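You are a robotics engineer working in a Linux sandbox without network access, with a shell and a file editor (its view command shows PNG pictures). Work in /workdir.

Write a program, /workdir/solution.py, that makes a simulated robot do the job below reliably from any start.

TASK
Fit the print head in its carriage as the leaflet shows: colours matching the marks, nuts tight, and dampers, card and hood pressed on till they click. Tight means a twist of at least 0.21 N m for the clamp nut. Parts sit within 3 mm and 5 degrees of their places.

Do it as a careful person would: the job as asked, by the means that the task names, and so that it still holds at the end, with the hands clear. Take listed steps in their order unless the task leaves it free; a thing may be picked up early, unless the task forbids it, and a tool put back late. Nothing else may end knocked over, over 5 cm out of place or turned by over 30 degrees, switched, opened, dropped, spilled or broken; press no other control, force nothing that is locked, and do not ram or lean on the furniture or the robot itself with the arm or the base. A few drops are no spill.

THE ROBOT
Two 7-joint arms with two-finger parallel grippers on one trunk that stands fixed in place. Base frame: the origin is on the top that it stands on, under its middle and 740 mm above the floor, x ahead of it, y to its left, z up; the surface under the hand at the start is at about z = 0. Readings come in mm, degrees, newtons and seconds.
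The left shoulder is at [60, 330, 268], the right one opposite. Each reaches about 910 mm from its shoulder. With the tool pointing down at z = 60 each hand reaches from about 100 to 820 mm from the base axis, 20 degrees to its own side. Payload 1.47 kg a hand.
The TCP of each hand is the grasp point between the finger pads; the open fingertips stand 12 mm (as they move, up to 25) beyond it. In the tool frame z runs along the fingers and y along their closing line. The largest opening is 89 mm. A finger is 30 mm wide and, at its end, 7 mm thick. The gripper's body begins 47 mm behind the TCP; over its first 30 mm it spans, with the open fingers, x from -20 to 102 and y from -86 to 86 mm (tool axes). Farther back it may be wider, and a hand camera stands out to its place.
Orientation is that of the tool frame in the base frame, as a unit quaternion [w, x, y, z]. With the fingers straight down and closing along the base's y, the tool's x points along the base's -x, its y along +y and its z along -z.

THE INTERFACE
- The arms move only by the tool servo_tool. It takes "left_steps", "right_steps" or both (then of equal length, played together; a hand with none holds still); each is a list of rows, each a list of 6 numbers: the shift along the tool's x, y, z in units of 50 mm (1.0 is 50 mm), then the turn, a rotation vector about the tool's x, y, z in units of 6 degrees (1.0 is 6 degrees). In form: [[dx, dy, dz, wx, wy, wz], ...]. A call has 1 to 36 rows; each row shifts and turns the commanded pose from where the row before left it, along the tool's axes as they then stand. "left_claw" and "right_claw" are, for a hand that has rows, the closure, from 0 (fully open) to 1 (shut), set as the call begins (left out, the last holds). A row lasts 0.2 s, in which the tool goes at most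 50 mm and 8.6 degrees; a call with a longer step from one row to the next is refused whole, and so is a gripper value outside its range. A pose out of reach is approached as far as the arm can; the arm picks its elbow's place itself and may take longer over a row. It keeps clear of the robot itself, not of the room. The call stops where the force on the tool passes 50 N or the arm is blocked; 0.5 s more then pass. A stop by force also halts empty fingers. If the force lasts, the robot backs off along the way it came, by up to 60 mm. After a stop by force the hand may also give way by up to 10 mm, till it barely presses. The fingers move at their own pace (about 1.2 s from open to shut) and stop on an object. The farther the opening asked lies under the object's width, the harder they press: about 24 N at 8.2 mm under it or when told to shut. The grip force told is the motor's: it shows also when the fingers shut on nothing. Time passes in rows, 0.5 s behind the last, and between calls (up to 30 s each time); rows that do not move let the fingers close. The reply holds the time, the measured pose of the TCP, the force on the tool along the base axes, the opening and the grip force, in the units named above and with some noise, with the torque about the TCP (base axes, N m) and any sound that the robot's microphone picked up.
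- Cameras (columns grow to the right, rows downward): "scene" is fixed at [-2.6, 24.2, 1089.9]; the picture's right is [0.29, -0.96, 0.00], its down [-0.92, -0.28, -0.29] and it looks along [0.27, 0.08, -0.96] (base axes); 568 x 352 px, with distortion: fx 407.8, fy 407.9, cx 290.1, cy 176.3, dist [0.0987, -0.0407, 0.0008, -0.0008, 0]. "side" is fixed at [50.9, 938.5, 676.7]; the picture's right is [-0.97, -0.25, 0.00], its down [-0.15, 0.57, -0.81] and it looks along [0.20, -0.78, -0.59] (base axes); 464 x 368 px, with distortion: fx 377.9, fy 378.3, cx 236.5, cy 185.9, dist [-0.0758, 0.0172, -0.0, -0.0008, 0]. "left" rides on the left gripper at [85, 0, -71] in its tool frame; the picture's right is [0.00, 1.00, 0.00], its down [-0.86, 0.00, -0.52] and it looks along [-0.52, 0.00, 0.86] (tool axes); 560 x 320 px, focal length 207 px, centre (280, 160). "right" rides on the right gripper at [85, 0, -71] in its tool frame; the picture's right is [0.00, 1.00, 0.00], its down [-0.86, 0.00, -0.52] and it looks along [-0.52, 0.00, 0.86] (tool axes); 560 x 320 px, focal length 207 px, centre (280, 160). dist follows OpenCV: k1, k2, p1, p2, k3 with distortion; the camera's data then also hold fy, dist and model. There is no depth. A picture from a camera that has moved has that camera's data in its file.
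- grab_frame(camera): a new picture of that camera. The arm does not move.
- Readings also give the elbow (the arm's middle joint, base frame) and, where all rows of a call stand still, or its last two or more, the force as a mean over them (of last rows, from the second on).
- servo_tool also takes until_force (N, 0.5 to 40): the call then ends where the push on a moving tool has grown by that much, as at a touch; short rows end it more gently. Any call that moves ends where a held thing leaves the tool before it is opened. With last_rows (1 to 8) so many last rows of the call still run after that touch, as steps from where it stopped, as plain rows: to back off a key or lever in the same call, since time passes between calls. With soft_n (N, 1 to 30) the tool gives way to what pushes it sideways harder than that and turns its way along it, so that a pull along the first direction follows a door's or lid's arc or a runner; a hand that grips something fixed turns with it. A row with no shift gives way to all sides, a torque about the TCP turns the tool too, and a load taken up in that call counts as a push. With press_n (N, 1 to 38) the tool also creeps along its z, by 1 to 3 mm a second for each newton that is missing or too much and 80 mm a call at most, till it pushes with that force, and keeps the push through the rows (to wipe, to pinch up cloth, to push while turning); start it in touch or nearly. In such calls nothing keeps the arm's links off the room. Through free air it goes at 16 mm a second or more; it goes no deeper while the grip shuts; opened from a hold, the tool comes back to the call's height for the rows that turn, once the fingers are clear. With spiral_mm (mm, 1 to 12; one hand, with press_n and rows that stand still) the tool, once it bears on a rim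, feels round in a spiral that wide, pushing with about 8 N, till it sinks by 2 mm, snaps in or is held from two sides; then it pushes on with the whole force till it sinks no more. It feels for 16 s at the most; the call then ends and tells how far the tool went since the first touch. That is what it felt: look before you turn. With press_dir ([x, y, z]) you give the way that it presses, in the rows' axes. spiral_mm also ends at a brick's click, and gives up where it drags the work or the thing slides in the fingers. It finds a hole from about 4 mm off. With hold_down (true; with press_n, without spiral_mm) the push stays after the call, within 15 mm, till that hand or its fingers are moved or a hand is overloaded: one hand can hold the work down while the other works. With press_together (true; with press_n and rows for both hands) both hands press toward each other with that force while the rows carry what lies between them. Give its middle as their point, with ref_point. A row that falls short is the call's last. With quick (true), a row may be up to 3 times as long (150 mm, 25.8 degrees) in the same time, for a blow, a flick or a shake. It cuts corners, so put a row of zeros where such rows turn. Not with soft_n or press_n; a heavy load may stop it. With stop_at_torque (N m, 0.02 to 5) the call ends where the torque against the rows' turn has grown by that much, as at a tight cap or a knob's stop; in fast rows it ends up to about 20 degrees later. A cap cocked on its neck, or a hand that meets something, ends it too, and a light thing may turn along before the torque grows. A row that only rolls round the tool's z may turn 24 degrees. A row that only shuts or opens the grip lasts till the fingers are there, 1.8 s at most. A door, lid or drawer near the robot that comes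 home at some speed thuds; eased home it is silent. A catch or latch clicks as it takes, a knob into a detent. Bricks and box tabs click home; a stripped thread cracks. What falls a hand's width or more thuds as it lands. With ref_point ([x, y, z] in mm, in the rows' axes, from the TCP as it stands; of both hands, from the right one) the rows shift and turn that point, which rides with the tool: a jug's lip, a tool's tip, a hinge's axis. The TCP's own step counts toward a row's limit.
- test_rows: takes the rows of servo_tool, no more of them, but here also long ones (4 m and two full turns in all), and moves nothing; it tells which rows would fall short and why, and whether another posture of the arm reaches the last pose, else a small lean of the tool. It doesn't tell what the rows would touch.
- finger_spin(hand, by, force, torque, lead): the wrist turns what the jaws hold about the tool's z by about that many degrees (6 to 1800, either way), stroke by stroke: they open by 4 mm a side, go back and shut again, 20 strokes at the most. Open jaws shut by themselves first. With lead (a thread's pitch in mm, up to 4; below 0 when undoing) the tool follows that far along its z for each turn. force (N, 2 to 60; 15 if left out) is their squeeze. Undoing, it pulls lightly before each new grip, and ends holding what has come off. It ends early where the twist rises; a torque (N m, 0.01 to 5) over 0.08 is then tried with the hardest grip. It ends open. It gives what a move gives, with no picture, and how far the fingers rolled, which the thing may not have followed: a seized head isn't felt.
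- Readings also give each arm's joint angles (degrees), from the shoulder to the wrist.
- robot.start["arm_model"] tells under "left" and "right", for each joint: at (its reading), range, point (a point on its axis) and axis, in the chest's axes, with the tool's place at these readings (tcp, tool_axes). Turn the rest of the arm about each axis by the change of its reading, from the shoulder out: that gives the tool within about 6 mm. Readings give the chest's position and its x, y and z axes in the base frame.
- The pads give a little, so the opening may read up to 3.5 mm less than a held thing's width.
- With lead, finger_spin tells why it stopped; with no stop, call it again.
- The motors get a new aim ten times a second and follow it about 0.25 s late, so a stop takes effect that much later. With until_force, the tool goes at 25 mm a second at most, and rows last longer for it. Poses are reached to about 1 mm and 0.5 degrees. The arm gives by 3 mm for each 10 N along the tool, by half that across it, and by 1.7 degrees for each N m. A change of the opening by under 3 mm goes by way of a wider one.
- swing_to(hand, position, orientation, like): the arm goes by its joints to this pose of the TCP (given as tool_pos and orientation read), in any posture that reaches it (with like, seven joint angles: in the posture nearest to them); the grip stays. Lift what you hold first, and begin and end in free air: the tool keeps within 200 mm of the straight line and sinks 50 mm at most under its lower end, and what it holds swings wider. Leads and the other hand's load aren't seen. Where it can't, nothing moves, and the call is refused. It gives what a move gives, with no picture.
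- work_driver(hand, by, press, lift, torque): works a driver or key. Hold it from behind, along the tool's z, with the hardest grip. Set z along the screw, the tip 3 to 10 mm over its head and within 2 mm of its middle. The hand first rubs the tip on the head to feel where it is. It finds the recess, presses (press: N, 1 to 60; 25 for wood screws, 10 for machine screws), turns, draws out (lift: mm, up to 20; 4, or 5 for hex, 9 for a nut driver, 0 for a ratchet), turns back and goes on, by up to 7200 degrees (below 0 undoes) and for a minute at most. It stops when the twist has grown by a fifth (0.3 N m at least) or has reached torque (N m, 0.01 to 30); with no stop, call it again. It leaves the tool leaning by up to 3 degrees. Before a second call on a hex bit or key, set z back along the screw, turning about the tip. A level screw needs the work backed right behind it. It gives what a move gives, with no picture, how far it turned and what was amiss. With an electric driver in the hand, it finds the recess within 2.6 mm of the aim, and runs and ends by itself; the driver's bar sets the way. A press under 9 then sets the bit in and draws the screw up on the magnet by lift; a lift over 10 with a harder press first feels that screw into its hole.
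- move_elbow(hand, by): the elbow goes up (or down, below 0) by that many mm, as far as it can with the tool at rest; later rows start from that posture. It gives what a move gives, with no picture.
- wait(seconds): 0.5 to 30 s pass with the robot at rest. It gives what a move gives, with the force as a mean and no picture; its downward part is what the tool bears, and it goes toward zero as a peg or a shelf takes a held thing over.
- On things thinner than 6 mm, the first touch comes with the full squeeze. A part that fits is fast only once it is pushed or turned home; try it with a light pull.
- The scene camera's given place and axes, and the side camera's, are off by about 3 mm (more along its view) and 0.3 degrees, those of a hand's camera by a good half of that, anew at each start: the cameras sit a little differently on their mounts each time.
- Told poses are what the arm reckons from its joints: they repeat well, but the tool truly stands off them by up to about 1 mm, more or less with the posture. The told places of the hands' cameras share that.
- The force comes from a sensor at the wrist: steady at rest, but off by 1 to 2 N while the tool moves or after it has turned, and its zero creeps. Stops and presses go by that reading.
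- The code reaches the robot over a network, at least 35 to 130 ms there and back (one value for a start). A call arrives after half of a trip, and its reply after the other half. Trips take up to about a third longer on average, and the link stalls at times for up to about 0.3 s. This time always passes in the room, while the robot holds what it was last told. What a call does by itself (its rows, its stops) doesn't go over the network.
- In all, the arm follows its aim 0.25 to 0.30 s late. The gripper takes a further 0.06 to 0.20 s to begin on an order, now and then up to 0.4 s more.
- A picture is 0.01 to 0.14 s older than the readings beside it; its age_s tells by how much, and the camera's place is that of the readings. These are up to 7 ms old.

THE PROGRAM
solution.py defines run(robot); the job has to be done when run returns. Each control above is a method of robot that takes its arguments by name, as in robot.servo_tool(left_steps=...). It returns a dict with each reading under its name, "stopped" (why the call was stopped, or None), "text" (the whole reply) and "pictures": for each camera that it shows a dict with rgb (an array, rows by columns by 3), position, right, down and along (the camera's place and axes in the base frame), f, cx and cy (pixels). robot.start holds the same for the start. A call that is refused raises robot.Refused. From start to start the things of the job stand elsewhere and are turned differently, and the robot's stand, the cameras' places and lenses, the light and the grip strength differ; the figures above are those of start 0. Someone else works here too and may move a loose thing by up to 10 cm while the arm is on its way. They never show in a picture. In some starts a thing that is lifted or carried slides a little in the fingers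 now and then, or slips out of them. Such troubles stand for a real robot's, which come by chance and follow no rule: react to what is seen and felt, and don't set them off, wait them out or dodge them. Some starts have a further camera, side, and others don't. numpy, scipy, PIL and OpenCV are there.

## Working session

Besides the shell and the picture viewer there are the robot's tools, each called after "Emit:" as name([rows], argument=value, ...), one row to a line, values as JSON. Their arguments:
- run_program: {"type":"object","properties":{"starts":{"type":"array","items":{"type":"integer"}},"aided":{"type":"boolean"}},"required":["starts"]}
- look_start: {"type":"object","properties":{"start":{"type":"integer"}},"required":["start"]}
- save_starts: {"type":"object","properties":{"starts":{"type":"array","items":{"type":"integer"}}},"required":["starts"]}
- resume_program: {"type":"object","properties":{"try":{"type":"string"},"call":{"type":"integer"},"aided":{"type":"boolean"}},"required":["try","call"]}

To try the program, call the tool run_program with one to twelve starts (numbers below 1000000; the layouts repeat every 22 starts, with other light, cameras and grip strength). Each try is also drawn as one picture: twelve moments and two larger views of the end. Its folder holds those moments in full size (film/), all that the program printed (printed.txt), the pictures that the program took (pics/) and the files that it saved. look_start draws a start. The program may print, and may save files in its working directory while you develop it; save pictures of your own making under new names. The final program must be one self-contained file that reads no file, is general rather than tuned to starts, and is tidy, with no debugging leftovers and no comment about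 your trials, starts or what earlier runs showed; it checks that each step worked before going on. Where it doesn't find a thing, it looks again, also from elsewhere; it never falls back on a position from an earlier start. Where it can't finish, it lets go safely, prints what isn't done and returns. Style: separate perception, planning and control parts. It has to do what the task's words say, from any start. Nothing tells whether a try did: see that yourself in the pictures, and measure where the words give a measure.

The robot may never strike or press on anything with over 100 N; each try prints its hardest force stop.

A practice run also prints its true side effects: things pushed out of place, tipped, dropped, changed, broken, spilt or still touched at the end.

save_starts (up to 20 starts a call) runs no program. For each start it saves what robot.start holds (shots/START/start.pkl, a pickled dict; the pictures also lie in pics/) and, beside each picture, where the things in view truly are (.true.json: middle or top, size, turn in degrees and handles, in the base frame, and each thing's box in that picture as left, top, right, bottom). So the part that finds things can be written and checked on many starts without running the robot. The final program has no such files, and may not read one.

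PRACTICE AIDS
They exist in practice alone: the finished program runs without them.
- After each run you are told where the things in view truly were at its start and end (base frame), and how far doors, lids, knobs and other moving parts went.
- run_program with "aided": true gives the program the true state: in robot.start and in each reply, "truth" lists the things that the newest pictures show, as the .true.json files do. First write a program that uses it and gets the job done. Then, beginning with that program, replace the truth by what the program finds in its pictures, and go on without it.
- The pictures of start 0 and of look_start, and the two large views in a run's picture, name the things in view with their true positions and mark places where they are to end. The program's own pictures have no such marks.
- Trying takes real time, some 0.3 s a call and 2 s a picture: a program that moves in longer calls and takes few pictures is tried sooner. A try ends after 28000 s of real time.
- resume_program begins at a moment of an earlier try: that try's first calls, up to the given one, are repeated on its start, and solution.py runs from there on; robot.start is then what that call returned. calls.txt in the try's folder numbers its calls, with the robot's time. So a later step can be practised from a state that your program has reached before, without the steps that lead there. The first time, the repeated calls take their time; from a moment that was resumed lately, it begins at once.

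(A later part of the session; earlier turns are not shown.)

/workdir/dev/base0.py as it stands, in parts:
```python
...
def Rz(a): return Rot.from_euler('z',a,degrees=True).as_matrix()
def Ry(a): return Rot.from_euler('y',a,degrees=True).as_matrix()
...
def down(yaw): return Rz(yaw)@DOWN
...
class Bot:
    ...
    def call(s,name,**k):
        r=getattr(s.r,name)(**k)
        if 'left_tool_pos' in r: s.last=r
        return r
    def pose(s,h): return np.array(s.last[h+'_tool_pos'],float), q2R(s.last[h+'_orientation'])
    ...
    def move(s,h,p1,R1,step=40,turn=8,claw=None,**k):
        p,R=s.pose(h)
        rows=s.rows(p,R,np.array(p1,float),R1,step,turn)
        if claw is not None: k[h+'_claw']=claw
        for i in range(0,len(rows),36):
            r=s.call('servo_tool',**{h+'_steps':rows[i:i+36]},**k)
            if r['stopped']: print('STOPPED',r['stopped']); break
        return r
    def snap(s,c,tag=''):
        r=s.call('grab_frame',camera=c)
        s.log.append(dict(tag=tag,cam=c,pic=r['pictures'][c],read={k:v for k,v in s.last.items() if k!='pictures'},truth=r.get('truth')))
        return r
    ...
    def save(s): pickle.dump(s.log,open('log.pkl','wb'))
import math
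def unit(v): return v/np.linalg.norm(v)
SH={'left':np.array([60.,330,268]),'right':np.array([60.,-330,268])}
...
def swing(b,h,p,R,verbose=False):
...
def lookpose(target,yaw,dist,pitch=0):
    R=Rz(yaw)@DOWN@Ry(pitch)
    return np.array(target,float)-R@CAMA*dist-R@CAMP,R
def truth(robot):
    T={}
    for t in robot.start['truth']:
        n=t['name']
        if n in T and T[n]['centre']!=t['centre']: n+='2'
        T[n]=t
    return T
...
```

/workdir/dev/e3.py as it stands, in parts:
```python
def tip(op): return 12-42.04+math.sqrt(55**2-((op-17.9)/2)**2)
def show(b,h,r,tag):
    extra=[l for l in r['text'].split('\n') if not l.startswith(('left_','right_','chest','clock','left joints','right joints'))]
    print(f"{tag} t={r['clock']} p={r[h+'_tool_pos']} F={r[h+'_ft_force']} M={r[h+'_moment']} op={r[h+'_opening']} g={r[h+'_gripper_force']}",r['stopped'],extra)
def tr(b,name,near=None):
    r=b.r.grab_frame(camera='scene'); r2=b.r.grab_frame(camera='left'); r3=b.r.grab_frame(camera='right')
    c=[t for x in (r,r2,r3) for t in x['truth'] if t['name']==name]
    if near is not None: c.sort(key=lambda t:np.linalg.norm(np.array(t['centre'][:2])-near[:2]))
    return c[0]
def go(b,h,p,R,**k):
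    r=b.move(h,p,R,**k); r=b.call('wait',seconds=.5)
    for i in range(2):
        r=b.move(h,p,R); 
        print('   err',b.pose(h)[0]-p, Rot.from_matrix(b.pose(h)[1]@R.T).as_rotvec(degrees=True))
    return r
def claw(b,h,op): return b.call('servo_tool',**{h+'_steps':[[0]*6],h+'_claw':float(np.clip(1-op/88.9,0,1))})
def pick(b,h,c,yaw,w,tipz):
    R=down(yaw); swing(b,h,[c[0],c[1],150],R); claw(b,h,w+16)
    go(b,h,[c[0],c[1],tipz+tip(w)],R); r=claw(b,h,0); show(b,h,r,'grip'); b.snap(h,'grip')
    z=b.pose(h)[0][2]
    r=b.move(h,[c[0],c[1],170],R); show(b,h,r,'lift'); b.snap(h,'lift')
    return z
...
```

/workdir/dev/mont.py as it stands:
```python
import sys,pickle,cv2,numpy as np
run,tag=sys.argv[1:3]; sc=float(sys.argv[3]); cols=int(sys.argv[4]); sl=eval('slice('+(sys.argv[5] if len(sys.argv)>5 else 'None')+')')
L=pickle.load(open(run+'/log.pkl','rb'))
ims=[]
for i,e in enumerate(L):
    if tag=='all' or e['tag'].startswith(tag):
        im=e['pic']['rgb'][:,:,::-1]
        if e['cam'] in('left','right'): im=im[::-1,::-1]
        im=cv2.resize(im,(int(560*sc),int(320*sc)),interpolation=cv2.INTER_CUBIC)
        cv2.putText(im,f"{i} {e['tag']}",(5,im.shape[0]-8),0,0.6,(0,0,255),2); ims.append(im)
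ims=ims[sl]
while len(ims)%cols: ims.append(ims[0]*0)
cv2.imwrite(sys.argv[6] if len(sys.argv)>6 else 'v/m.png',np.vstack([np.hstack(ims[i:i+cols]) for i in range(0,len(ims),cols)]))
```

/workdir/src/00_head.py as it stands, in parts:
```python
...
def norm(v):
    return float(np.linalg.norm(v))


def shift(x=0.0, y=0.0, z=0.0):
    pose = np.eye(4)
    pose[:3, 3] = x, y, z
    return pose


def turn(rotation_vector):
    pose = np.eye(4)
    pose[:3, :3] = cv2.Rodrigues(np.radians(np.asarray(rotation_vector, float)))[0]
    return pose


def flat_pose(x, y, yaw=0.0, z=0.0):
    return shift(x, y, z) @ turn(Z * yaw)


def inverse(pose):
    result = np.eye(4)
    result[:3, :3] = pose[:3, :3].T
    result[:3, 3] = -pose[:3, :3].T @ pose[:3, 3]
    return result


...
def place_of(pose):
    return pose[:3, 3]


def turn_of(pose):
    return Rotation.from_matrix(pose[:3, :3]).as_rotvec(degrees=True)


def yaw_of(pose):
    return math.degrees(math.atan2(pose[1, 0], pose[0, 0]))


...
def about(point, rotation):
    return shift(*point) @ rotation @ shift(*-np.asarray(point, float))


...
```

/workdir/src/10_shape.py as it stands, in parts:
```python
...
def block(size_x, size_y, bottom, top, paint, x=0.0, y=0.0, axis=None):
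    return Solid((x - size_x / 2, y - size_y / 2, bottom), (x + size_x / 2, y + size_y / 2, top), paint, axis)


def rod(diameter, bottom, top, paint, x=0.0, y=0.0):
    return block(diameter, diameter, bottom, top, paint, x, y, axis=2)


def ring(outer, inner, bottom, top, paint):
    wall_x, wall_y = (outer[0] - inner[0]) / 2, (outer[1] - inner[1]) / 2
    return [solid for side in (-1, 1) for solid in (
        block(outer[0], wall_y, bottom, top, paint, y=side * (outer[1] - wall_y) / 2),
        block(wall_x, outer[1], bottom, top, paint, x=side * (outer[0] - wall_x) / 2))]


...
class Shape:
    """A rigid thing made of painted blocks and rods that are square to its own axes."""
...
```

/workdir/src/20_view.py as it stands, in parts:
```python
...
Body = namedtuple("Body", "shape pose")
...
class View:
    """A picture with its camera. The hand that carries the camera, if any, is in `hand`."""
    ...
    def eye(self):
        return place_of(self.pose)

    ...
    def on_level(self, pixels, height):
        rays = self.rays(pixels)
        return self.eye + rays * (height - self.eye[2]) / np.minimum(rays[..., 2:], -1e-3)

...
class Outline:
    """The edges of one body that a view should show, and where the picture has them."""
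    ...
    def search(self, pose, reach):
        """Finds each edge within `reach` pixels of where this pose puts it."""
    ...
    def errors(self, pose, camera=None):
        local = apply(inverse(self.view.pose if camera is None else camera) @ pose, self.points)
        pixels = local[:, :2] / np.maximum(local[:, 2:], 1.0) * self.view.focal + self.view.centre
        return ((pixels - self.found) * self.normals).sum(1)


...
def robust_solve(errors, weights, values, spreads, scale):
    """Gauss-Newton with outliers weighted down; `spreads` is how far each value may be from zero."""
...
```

```bash
cd /workdir && cat > src/12_things.py <<'E'

INKS = ("black", "cyan", "magenta", "yellow", "white")
INK_X = {ink: 22.0 * (index - 2) for index, ink in enumerate(INKS)}
STUD_X = 85.0


def damper_shape(ink):
    return Shape([block(14, 30, 0, 36, ink), rod(8, 36, 40, "brass"), block(14.2, 17, 13.8, 30.8, "label", axis=0)])


# Every thing has its origin under its middle, on the surface that it stands on.
SHAPES = {
    "carriage": Shape([
        block(248, 128, 0, 3.5, "steel", y=15), block(208, 115, 3.5, 16, "dark", y=15.7),
        *ring((143.5, 55.3), (135.6, 47.8), 16, 25, "dark"),
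        *[solid for side in (-1, 1) for solid in (
            rod(22, 16, 40, "dark", x=side * STUD_X), rod(6, 40, 55, "steel", x=side * STUD_X),
            rod(3.6, 16, 23, "brass", x=side * 14, y=58))],
        block(54.4, 18.4, 16, 16.1, "cream", y=58),
        *[block(16, 10, 16, 16.1, ink, x=INK_X[ink], y=-35) for ink in INKS[1:]]]),
    "head": Shape([
        block(132, 44, 0, 24, "grey"),
        *[block(13.5, 28, 24, 24.1, ink, x=INK_X[ink]) for ink in INKS],
        *[rod(4.4, 24, 33, "steel", x=INK_X[ink]) for ink in INKS],
        *[block(3, 28, 24, 28, "grey", x=x) for x in (-33, -11, 11, 33)]]),
    "frame": Shape([
        *ring((132, 56), (108, 36), 0, 7.5, "red"), *ring((113.5, 41.5), (108, 36), 7.5, 12.7, "red"),
        *[block(33, 28, 0, 7.5, "red", x=side * 82.5) for side in (-1, 1)],
        *[rod(7, -0.1, 7.6, "dark", x=side * STUD_X) for side in (-1, 1)]]),
    "nut": Shape([rod(27.5, 7.5, 20, "orange"), rod(16, 0, 7.5, "brass")]),
    **{ink: damper_shape(ink) for ink in INKS},
    "card": Shape([
        block(50, 14, 0, 10, "green"), block(50, 2, 10, 30, "green"), block(50, 12, 30, 46, "green"),
        *[block(10, 4.5, 15, 26, "black", x=x) for x in (-15, 0, 15)]]),
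    "hood": Shape([*ring((121, 49), (115, 43), 0, 7, "black"), block(120.8, 48.8, 7, 38, "glass")]),
    "peg board": Shape([block(220, 56, 0, 8, "slate"), *[rod(3.6, 8, 16, "slate", x=42 * k) for k in range(-2, 3)]]),
}

E
cat > dev/e3v.py <<'E'
def toolpose(rd,h):
    T=np.eye(4);q=rd[h+'_orientation'];T[:3,:3]=Rotation.from_quat([*q[1:],q[0]]).as_matrix();T[:3,3]=rd[h+'_tool_pos'];return T
def hand0(op): return Shape([block(34,16,-60,tip(op)+1,'black',y=s*(op/2+7)) for s in(-1,1)]+[block(36,60,-70,tip(op)-37,'black',y=s*(op/2+30)) for s in(-1,1)])
def mkview(e,mount=np.eye(4)): return View(e['pic'],mount,Body(hand0(e['read'][e['cam']+'_opening']),toolpose(e['read'],e['cam'])))
def D6(v): return shift(*v[:3])@turn(v[3:6])
def qfit(entries,sh,pose,mount,free_mount,others=(),reaches=(8,6,4,3,2),zs=3):
    for reach in reaches:
        outs=[Outline(mkview(e,mount),Body(sh,pose),others) for e in entries]; outs=[o for o in outs if len(o.points)>3]
        for o in outs: o.search(pose,reach)
        def P(v): return shift(*v[:3])@about(place_of(pose),turn(Z*v[3]))@pose
        def err(v): return np.concatenate([o.errors(P(v),o.view.told@mount@D6(v[4:10])) for o in outs])
        w=np.concatenate([o.weights for o in outs])
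        v=robust_solve(err,w,np.zeros(10),[10,10,zs,10]+([2,2,2,.3,.3,.3] if free_mount else [1e-4]*6),max(.7,reach/2.5))
        e=err(v); pose=P(v);mount=mount@D6(v[4:10])
    print('  fit',np.median(np.abs(e[w>.2])).round(2),place_of(pose),round(yaw_of(pose),2),('mount',place_of(mount),turn_of(mount)) if free_mount else '')
    return pose,mount
E
python3 - <<'E'
s=open('/workdir/dev/e3.py').read()
s=s[:s.index('CAR=np')]
open('/workdir/dev/e3.py','w').write(s)
E
cat > dev/e4.py <<'E'
def vpick(b,h,name,sh,mount,w,tipz,dyaw=0,near=None):
    t=tr(b,name,near); c=t['centre']; swing(b,h,[c[0],c[1],150],down(t['yaw']+dyaw))
    t=tr(b,name,near); print(t); c=t['centre']; R=down(t['yaw']+dyaw)
    b.move(h,np.array([c[0],c[1],90])-R[:,0]*50,R); b.call('wait',seconds=.5); b.snap(h,'pre')
    b.move(h,np.array([c[0],c[1],80]),R); b.call('wait',seconds=.5); b.snap(h,'pre')
    P,_=qfit(b.log[-2:],SHAPES[sh],flat_pose(c[0],c[1],t['yaw']),mount,False)
    z=pick(b,h,place_of(P),(yaw_of(P) if sh!='nut' else t['yaw'])+dyaw,w,tipz)
    P,_=qfit(b.log[-2:-1],SHAPES[sh],P,mount,False,zs=1e-4,reaches=(4,3,2))
    G=inverse(toolpose(b.log[-2]['read'],h))@P
    P2,_=qfit(b.log[-1:],SHAPES[sh],toolpose(b.log[-1]['read'],h)@G,mount,False,reaches=(4,3,2))
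    print('  inhand',place_of(G),place_of(inverse(toolpose(b.log[-1]['read'],h))@P2))
    return G
def hover(b,h,goal,G,up):
    T=goal@inverse(G); p=place_of(T); R=down(yaw_of(T)+180); p=place_of(goal)-R@place_of(G)
    swing(b,h,[p[0],p[1],170],R); go(b,h,p+Z*up,R); b.snap(h,'hover'); print('  goal tcp',p)
    return p,R
def run(robot):
    b=Bot(robot); T=truth(robot)
    swing(b,'right',[350,-220,300],down(90))
    for yaw,op in ((0,88),(90,88),(90,30)):
        swing(b,'left',[350,100,150],down(yaw)); claw(b,'left',op)
        p,R=lookpose([350,100,230],90,330,-50); swing(b,'right',p,R,1); b.snap('right','hand')
    swing(b,'right',[250,-520,300],down(135))
    h='left'; claw(b,h,88.9)
    for yaw in (45,135,225,315):
        p,R=lookpose([350,210,10],yaw,220,0); swing(b,h,p-R[:,0]*40,R); b.call('wait',seconds=.5); b.snap(h,'cal')
    best=None
    v=mkview(b.log[-1]); m=(v.rgb[...,0]-v.rgb[...,1]>70)&(v.rgb[...,2]-v.rgb[...,1]>25); yy,xx=np.nonzero(m); w=v.on_level(np.c_[xx,yy],16); w=w[np.linalg.norm(w[:,:2]-[310,210],axis=1)<60].mean(0); print(w)
    C,mount=qfit(b.log[-4:],SHAPES['carriage'],flat_pose(w[0]+35,w[1],-90),np.eye(4),True,zs=1e-4)
    print(repr(C),repr(mount))
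    G=vpick(b,h,'print head','head',mount,44,12)
    p,R=hover(b,h,C@shift(0,0,16),G,16)
    r=b.move(h,p-Z*4,R,step=3,until_force=6); show(b,h,r,'head down')
    claw(b,h,56); b.move(h,p+Z*90,R); claw(b,h,89); b.snap(h,'after'); print(tr(b,'print head'))
    G=vpick(b,h,'clamp frame','frame',mount,56,1.5)
    p,R=hover(b,h,C@shift(0,0,40),G,22)
    r=b.move(h,p-Z*4,R,step=3,until_force=6); show(b,h,r,'frame down')
    claw(b,h,70); b.move(h,p+Z*90,R); claw(b,h,89); b.snap(h,'after'); print(tr(b,'clamp frame'))
    G=vpick(b,h,'clamp nut','nut',mount,28,5,near=np.array([236,-6]))
    p,R=hover(b,h,C@shift(85,0,48),G,16)
    r=b.move(h,p-Z*4,R,step=2,until_force=5); show(b,h,r,'nut down');b.snap(h,'nut');  print(tr(b,'clamp nut',p))
    for i in range(2):
        r=b.call('finger_spin',hand=h,by=1800,force=20,torque=0.3,lead=1.0); show(b,h,r,'spin');  print(tr(b,'clamp nut',p))
    b.move(h,p+Z*90,b.pose(h)[1]); claw(b,h,89); b.snap(h,'after')
    b.save()
E
cat src/00_head.py src/10_shape.py src/12_things.py src/20_view.py dev/base0.py dev/e3.py dev/e3v.py dev/e4.py > solution.py
```

```text
(no output)
```

Emit:
run_program(starts=[16], aided=true)

```text
start 16: the program ran to its end; ended at 270 s after 146 calls; force stops 0; side effects: none; picture: runs/005_start16/film.png
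truly, at the start (base frame, mm): print head middle [233.0, 499.0, 17.0], turned 10.0 degrees; clamp frame middle [392.0, 467.0, 7.0], turned -120.0 degrees; clamp nut middle [236.0, -6.0, 10.0], turned -4.0 degrees; clamp nut middle [148.0, 140.0, 10.0], turned 166.0 degrees; black damper middle [315.0, 89.0, 24.0], turned -162.0 degrees; cyan damper middle [166.0, 90.0, 20.0], turned 95.0 degrees; magenta damper middle [459.0, 50.0, 20.0], turned 97.0 degrees; yellow damper middle [275.0, 200.0, 23.0], turned 80.0 degrees; white damper middle [467.0, 140.0, 20.0], turned 69.0 degrees; driver card middle [460.0, -85.0, 23.0], turned -179.0 degrees; damper hood middle [599.0, 421.0, 19.0], turned 94.0 degrees; print head leaflet middle [622.0, 86.0, 133.0], turned -94.0 degrees; peg board middle [365.0, -55.0, 8.0], turned -90.0 degrees
truly, at the end (base frame, mm): print head middle [230.0, 499.0, 17.0], turned 4.0 degrees; clamp frame middle [339.0, 220.0, 47.0], turned -90.0 degrees; clamp nut middle [340.0, 135.0, 58.0], turned 4.0 degrees; clamp nut middle [148.0, 140.0, 10.0], turned 166.0 degrees; black damper middle [315.0, 89.0, 24.0], turned -162.0 degrees; magenta damper middle [459.0, 50.0, 20.0], turned 97.0 degrees; yellow damper middle [275.0, 200.0, 23.0], turned 80.0 degrees; white damper middle [467.0, 140.0, 20.0], turned 69.0 degrees; driver card middle [460.0, -85.0, 23.0], turned -179.0 degrees; damper hood middle [599.0, 421.0, 19.0], turned 94.0 degrees; peg board middle [365.0, -55.0, 8.0], turned -90.0 degrees; print head leaflet middle [622.0, 86.0, 133.0], turned -94.0 degrees
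.4] F=[0.9, -0.4, -0.2] M=[0.06, 0.01, 0.04] op=56.1 g=27.9 stopped in row 9 (left hand): the force on the tool changed by as much as was asked; the commanded pose now lies on the row's line, as far along as the tool got ["stopped in row 9 (left hand): the force on the tool changed by as much as was asked; the commanded pose now lies on the row's line, as far along as the tool got"]
{'name': 'clamp frame', 'centre': [339.0, 220.0, 47.0], 'size': [198.0, 56.0, 13.0], 'yaw': -90.0, 'tilt': 0, 'foot_top_z': [40.0, 53.0]}
{'name': 'clamp nut', 'centre': [236.0, -6.0, 10.0], 'size': [28.0, 28.0, 20.0], 'yaw': -4.0, 'tilt': 0, 'foot_top_z': [0.0, 20.0]}
  fit nan [236.  -6.   0.] -4.0 
   err [ 0.3   0.   -0.43] [ 0.22 -0.12  0.45]
   err [ 0.3   0.   -0.33] [ 0.23 -0.12 -0.13]
grip t=123.2 p=[236.3, -6.0, 29.3] F=[-2.7, 0.8, 5.3] M=[-0.12, -0.4, 0.03] op=28.1 g=27.6 None []
lift t=124.7 p=[235.8, -5.1, 170.9] F=[-3.1, 1.0, 5.2] M=[-0.14, -0.48, 0.03] op=28.1 g=28.1 None []
  fit nan [236.  -6.   0.] -4.0 
  fit nan [235.43  -5.45 141.6 ] -4.12 
  inhand [ 0.35 -0.14 29.3 ] [ 0.35 -0.14 29.3 ]
   err [ 0.1  -0.95 -0.2 ] [0.33 0.32 0.41]
   err [ 0.1   0.55 -0.3 ] [-0.16 -0.16 -0.4 ]
  goal tcp [337.5  135.55  77.3 ]
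STOPPED stopped in row 7 (left hand): the force on the tool changed by as much as was asked; the commanded pose now lies on the row's line, as far along as the tool got
nut down t=136.4 p=[339.1, 134.6, 84.1] F=[3.6, -2.8, -2.7] M=[-0.01, 0.17, -0.02] op=27.1 g=27.4 stopped in row 7 (left hand): the force on the tool changed by as much as was asked; the commanded pose now lies on the row's line, as far along as the tool got ["stopped in row 7 (left hand): the force on the tool changed by as much as was asked; the commanded pose now lies on the row's line, as far along as the tool got"]
{'name': 'clamp nut', 'centre': [340.0, 135.0, 64.0], 'size': [28.0, 28.0, 20.0], 'yaw': -73.0, 'tilt': 0, 'foot_top_z': [54.0, 74.0]}
spin t=203.5 p=[339.1, 135.1, 83.8] F=[-3.7, 1.2, 6.3] M=[-0.2, -0.57, 0.03] op=42.2 g=0.0 None ['fingers rolled: 1190.0', 'strokes: 7']
{'name': 'clamp nut', 'centre': [340.0, 135.0, 61.0], 'size': [28.0, 28.0, 20.0], 'yaw': 175.0, 'tilt': 0, 'foot_top_z': [51.0, 71.0]}
spin t=266.9 p=[339.6, 135.3, 81.2] F=[-3.2, 0.9, 6.0] M=[-0.14, -0.49, 0.05] op=41.2 g=0.1 None ['fingers rolled: 890.0', 'strokes: 6']
{'name': 'clamp nut', 'centre': [340.0, 135.0, 58.0], 'size': [28.0, 28.0, 20.0], 'yaw': 4.0, 'tilt': 0, 'foot_top_z': [48.0, 68.0]}
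```

```bash
cd /workdir; sed -e 's/the force on the tool changed by as much.*/TOUCH/' runs/005_start16/printed.txt | cut -c1-250 | head -62; python3 dev/mont.py runs/005_start16 all 0.8 4
```

```text
swing right [ 350.  -117.1  300.3] [350.3, -116.9, 300.0] [  9.2 -35.2   0.  148.7  54.4  68.4  76.9] [8.9, -35.0, 0.2, 148.5, 54.5, 68.6, 76.8] 1.9 None
swing right [ 350.  -117.1  300.3] [350.2, -116.9, 300.0] [  9.2 -35.2   0.  148.7  54.4  68.4  76.9] [9.0, -35.0, 0.2, 148.6, 54.5, 68.6, 76.9] 0.9 None
swing right [ 350.  -117.1  300.3] [350.2, -116.9, 300.0] [  9.2 -35.2   0.  148.7  54.4  68.4  76.9] [9.0, -35.0, 0.2, 148.6, 54.5, 68.6, 76.9] 0.9 None
[302.74 222.13  16.  ]
  fit 0.0 [338.03 220.9   -0.  ] -90.45 ('mount', array([ 0.03, -0.03, -0.03]), array([0., 0., 0.]))
array([[ -0.01,   1.  ,   0.  , 338.03],
       [ -1.  ,  -0.01,   0.  , 220.9 ],
       [  0.  ,   0.  ,   1.  ,  -0.  ],
       [  0.  ,   0.  ,   0.  ,   1.  ]]) array([[ 1.  , -0.  ,  0.  ,  0.03],
       [ 0.  ,  1.  , -0.  , -0.03],
       [-0.  ,  0.  ,  1.  , -0.03],
       [ 0.  ,  0.  ,  0.  ,  1.  ]])
{'name': 'print head', 'centre': [233.0, 499.0, 17.0], 'size': [132.0, 44.0, 33.0], 'yaw': 10.0, 'tilt': 0, 'foot_top_z': [0.0, 33.0]}
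numpy/_core/fromnumeric.py:3860: RuntimeWarning: Mean of empty slice.
  return _methods._mean(a, axis=axis, dtype=dtype,
numpy/_core/_methods.py:144: RuntimeWarning: invalid value encountered in scalar divide
  ret = ret.dtype.type(ret / rcount)
  fit nan [233. 499.   0.] 10.0 
   err [ 0.    0.3  -0.79] [-0.22 -0.13 -0.13]
   err [0.   0.2  0.21] [0.21 0.25 0.44]
grip t=57.8 p=[232.9, 499.1, 35.6] F=[-0.4, 0.4, 0.7] M=[-0.04, -0.12, 0.02] op=43.9 g=26.6 None []
STOPPED stopped in row 4 (left hand): the held thing left the tool; the commanded pose is now the measured one
lift t=59.8 p=[232.7, 498.9, 169.9] F=[-0.6, 0.2, 0.7] M=[-0.03, -0.08, 0.0] op=0.0 g=22.7 stopped in row 4 (left hand): the held thing left the tool; the commanded pose is now the measured one ['stopped in row 4 (left hand): the held thing left the 
  fit nan [233. 499.   0.] 10.0 
  fit nan [233.16 498.76 134.3 ] 9.54 
  inhand [-0.21 -0.27 35.6 ] [-0.21 -0.27 35.6 ]
   err [ 0.5  -0.51  0.  ] [0.08 0.08 0.41]
   err [-0.1   0.59 -0.4 ] [-0.32 -0.32 -0.16]
  goal tcp [338.3  221.11  51.6 ]
head down t=68.3 p=[338.0, 221.5, 48.2] F=[0.0, 0.0, 0.1] M=[0.0, 0.0, -0.01] op=0.0 g=22.9 None []
{'name': 'print head', 'centre': [230.0, 499.0, 17.0], 'size': [132.0, 44.0, 33.0], 'yaw': 4.0, 'tilt': 0, 'foot_top_z': [0.0, 33.0]}
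{'name': 'clamp frame', 'centre': [392.0, 467.0, 7.0], 'size': [198.0, 56.0, 13.0], 'yaw': -120.0, 'tilt': 0, 'foot_top_z': [0.0, 13.0]}
  fit nan [392. 467.   0.] -120.0 
   err [0.5  0.3  0.14] [ 0.07 -0.35 -0.41]
   err [0.6  0.2  0.04] [0.13 0.47 0.1 ]
grip t=89.4 p=[391.9, 466.6, 23.2] F=[0.8, -0.3, -1.1] M=[0.08, 0.08, -0.02] op=56.1 g=26.9 None []
lift t=91.0 p=[391.2, 467.2, 169.4] F=[0.7, -0.2, -2.4] M=[0.04, 0.12, 0.0] op=56.1 g=27.9 None []
  fit nan [392. 467.   0.] -120.0 
  fit nan [391.51 467.51 146.2 ] -119.94 
  inhand [ 0.45  0.08 23.2 ] [ 0.45  0.08 23.2 ]
   err [ 0.75 -0.65 -1.1 ] [0.   0.16 0.18]
   err [-0.15  0.25  0.4 ] [0.   0.16 0.18]
  goal tcp [337.95 220.45  63.2 ]
STOPPED stopped in row 9 (left hand): TOUCH
frame down t=100.3 p=[338.6, 220.9, 63.4] F=[0.9, -0.4, -0.2] M=[0.06, 0.01, 0.04] op=56.1 g=27.9 stopped in row 9 (left hand): TOUCH
{'name': 'clamp frame', 'centre': [339.0, 220.0, 47.0], 'size': [198.0, 56.0, 13.0], 'yaw': -90.0, 'tilt': 0, 'foot_top_z': [40.0, 53.0]}
{'name': 'clamp nut', 'centre': [236.0, -6.0, 10.0], 'size': [28.0, 28.0, 20.0], 'yaw': -4.0, 'tilt': 0, 'foot_top_z': [0.0, 20.0]}
  fit nan [236.  -6.   0.] -4.0 
   err [ 0.3   0.   -0.43] [ 0.22 -0.12  0.45]
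   err [ 0.3   0.   -0.33] [ 0.23 -0.12 -0.13]
grip t=123.2 p=[236.3, -6.0, 29.3] F=[-2.7, 0.8, 5.3] M=[-0.12, -0.4, 0.03] op=28.1 g=27.6 None []
lift t=124.7 p=[235.8, -5.1, 170.9] F=[-3.1, 1.0, 5.2] M=[-0.14, -0.48, 0.03] op=28.1 g=28.1 None []
  fit nan [236.  -6.   0.] -4.0 
  fit nan [235.43  -5.45 141.6 ] -4.12 
  inhand [ 0.35 -0.14 29.3 ] [ 0.35 -0.14 29.3 ]
   err [ 0.1  -0.95 -0.2 ] [0.33 0.32 0.41]
   err [ 0.1   0.55 -0.3 ] [-0.16 -0.16 -0.4 ]
  goal tcp [337.5  135.55  77.3 ]
STOPPED stopped in row 7 (left hand): TOUCH
nut down t=136.4 p=[339.1, 134.6, 84.1] F=[3.6, -2.8, -2.7] M=[-0.01, 0.17, -0.02] op=27.1 g=27.4 stopped in row 7 (left hand): TOUCH
{'name': 'clamp nut', 'centre': [340.0, 135.0, 64.0], 'size': [28.0, 28.0, 20.0], 'yaw': -73.0, 'tilt': 0, 'foot_top_z': [54.0, 74.0]}
spin t=203.5 p=[339.1, 135.1, 83.8] F=[-3.7, 1.2, 6.3] M=[-0.2, -0.57, 0.03] op=42.2 g=0.0 None ['fingers rolled: 1190.0', 'strokes: 7']
```

View /workdir/v/m.png

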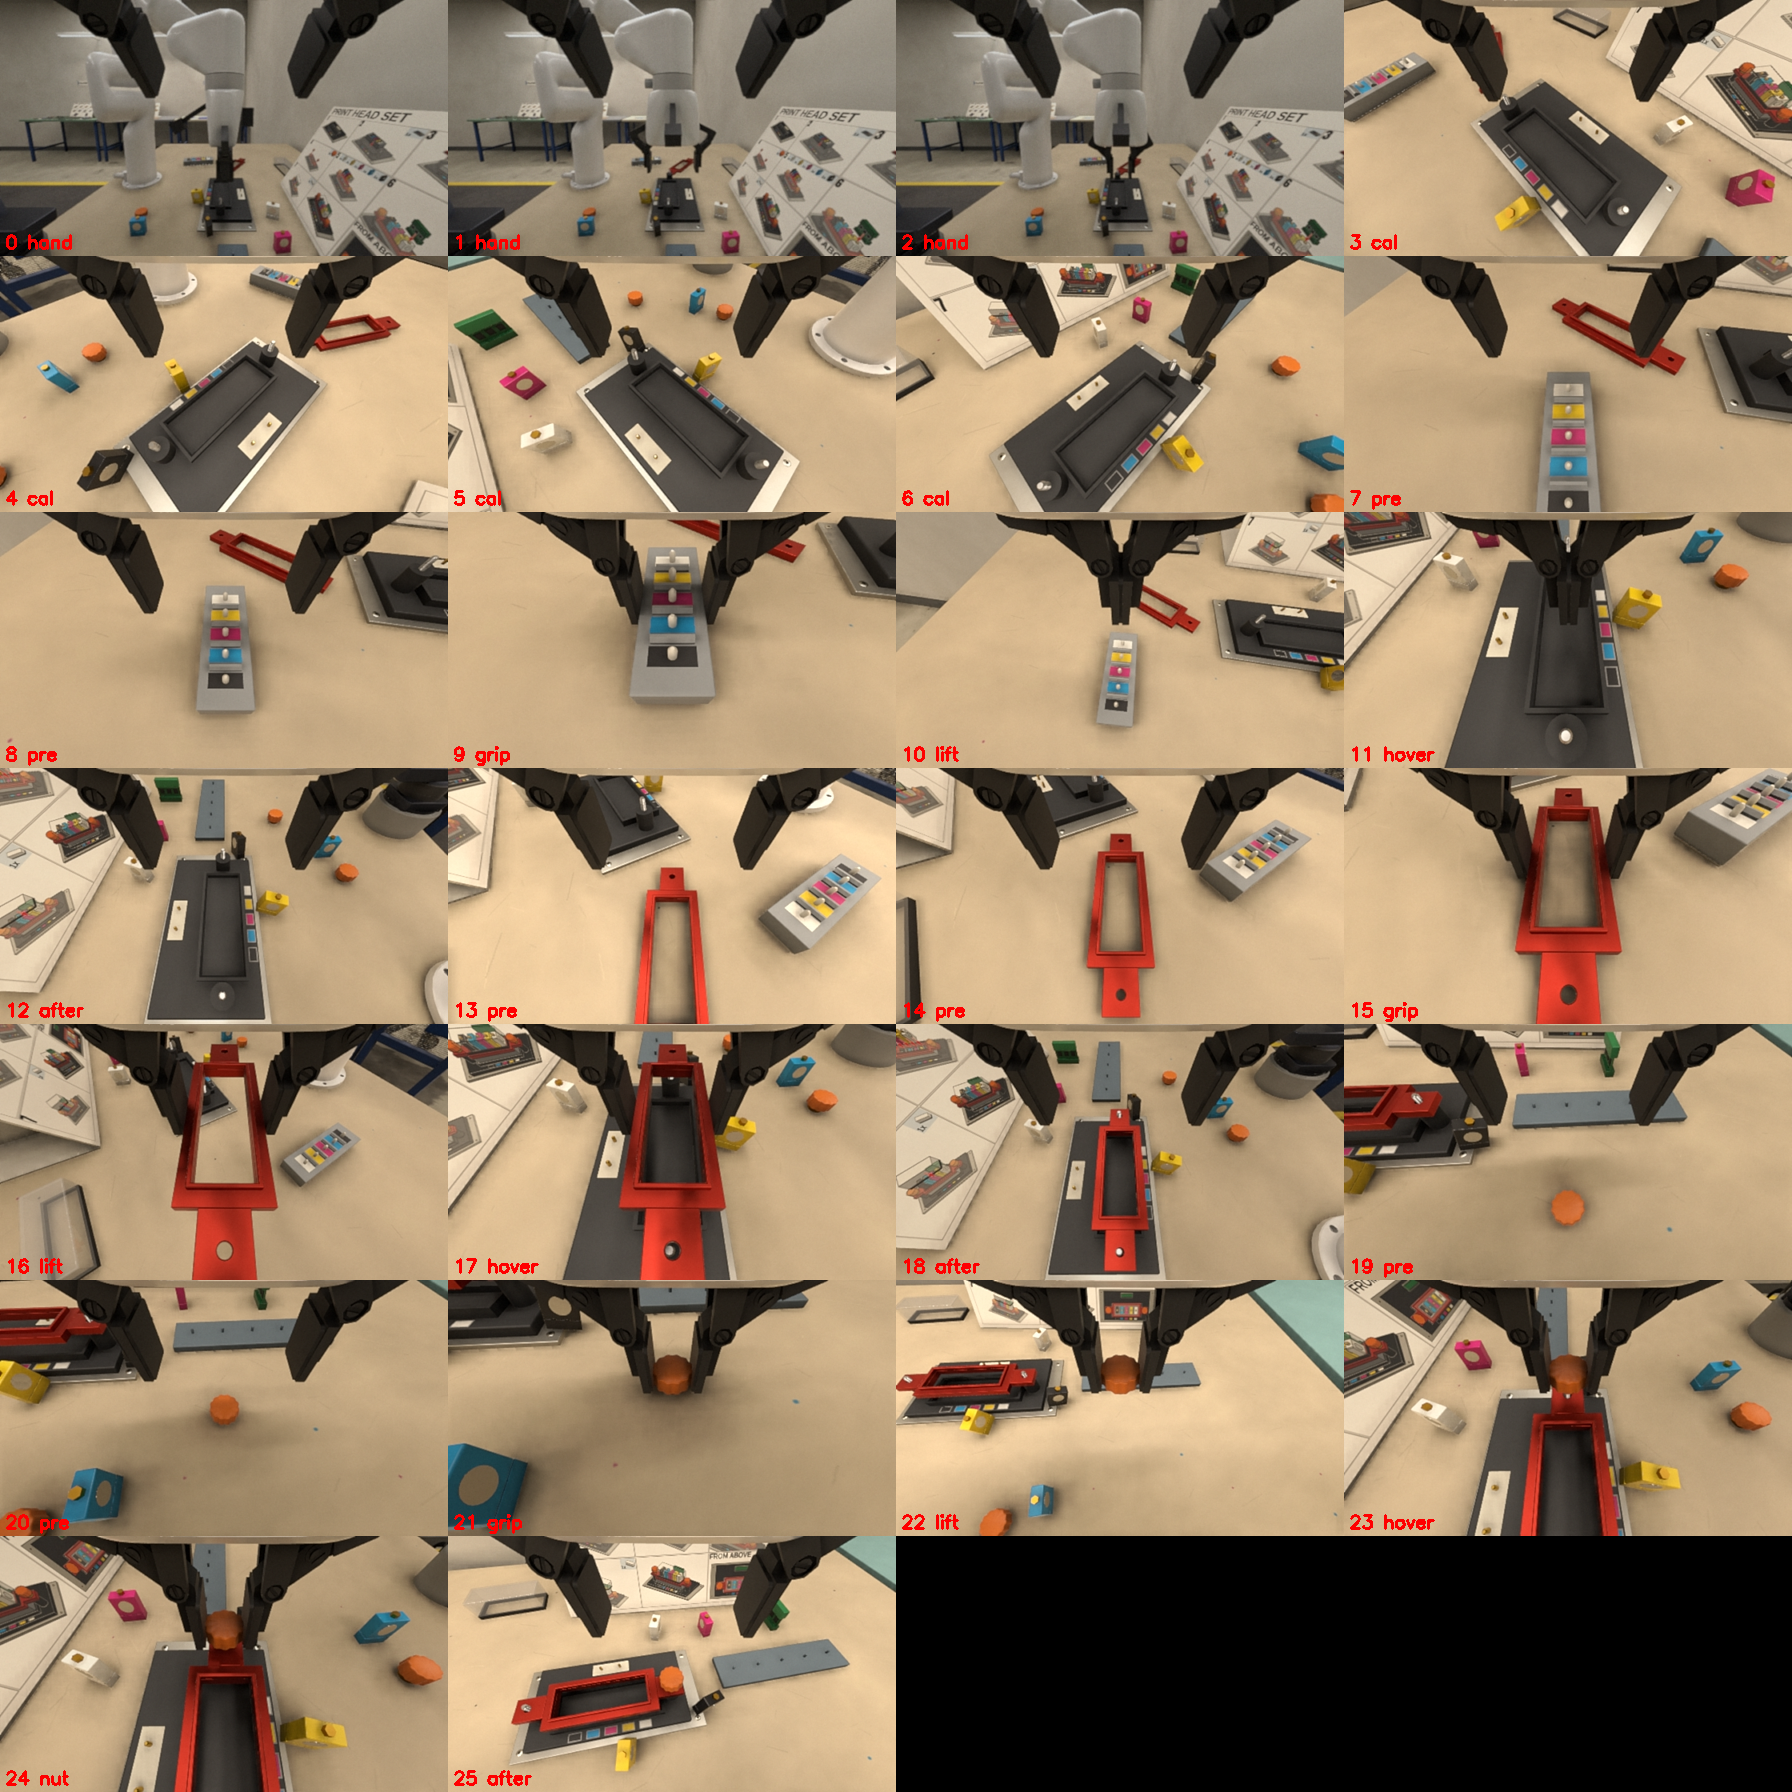

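```bash
cd /workdir && sed -i 's|^def unit(v): return v/np.linalg.norm(v)$|def unit(v): return v/np.linalg.norm(v,axis=-1,keepdims=True)|' dev/base0.py && cat > dev/e5.py <<'E'
def run(robot):
    b=Bot(robot); t0=time.time()
    for h in ('left','right'):
        p,R=b.pose(h); b.move(h,[p[0],p[1],380],R)
    def sp(h,az,r,z,pitch):
        az=az*(1 if h=='left' else -1)
        return SH[h]*[1,1,0]+Rz(az)@[r,0,z], down(az+180)@Ry(pitch)
    swing(b,'right',*sp('right',55,300,330,20),1)
    for h,azs in (('left',(-75,-40,0,50)),('right',(50,0,-40,-75))):
        for az in azs:
            swing(b,h,*sp(h,az,400 if az>-60 else 330,330,31 if az>-60 else 20),1); b.snap(h,'sur')
            if h=='right' and az==50: b.snap('scene','sur'); b.snap('side','side')
    h='right'; swing(b,h,[400,-300,330],down(90),1)
    print('T',time.time()-t0)
    if robot.start['left_tool_pos'][0]<365:
      p0=b.pose(h)[0]; c=np.zeros(3)
      for d in [0,0,0,.3,.3,.3,.3,-.3,-.3,-.3,-.3,0,0,2,0,-2,0,10,0,-10,0]:
        r=b.call('servo_tool',right_steps=[[d/50,0,0,0,0,0]]); c[1]-=d
        print(d,b.pose(h)[0]-p0-c,Rot.from_matrix(b.pose(h)[1]@down(90).T).as_rotvec(degrees=True),r['clock'])
    print('T',time.time()-t0)
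    t0=time.time(); a=np.random.rand(300,300)
    for i in range(3000): np.exp(a[:30]).sum()
    print('cpu',time.time()-t0)
    b.save()
E
cat dev/base0.py dev/e5.py > solution.py; python3 -c "
import numpy as np,time
t0=time.time(); a=np.random.rand(300,300)
for i in range(3000): np.exp(a[:30]).sum()
print('cpu',time.time()-t0)"
```

```text
cpu 0.05161309242248535
```

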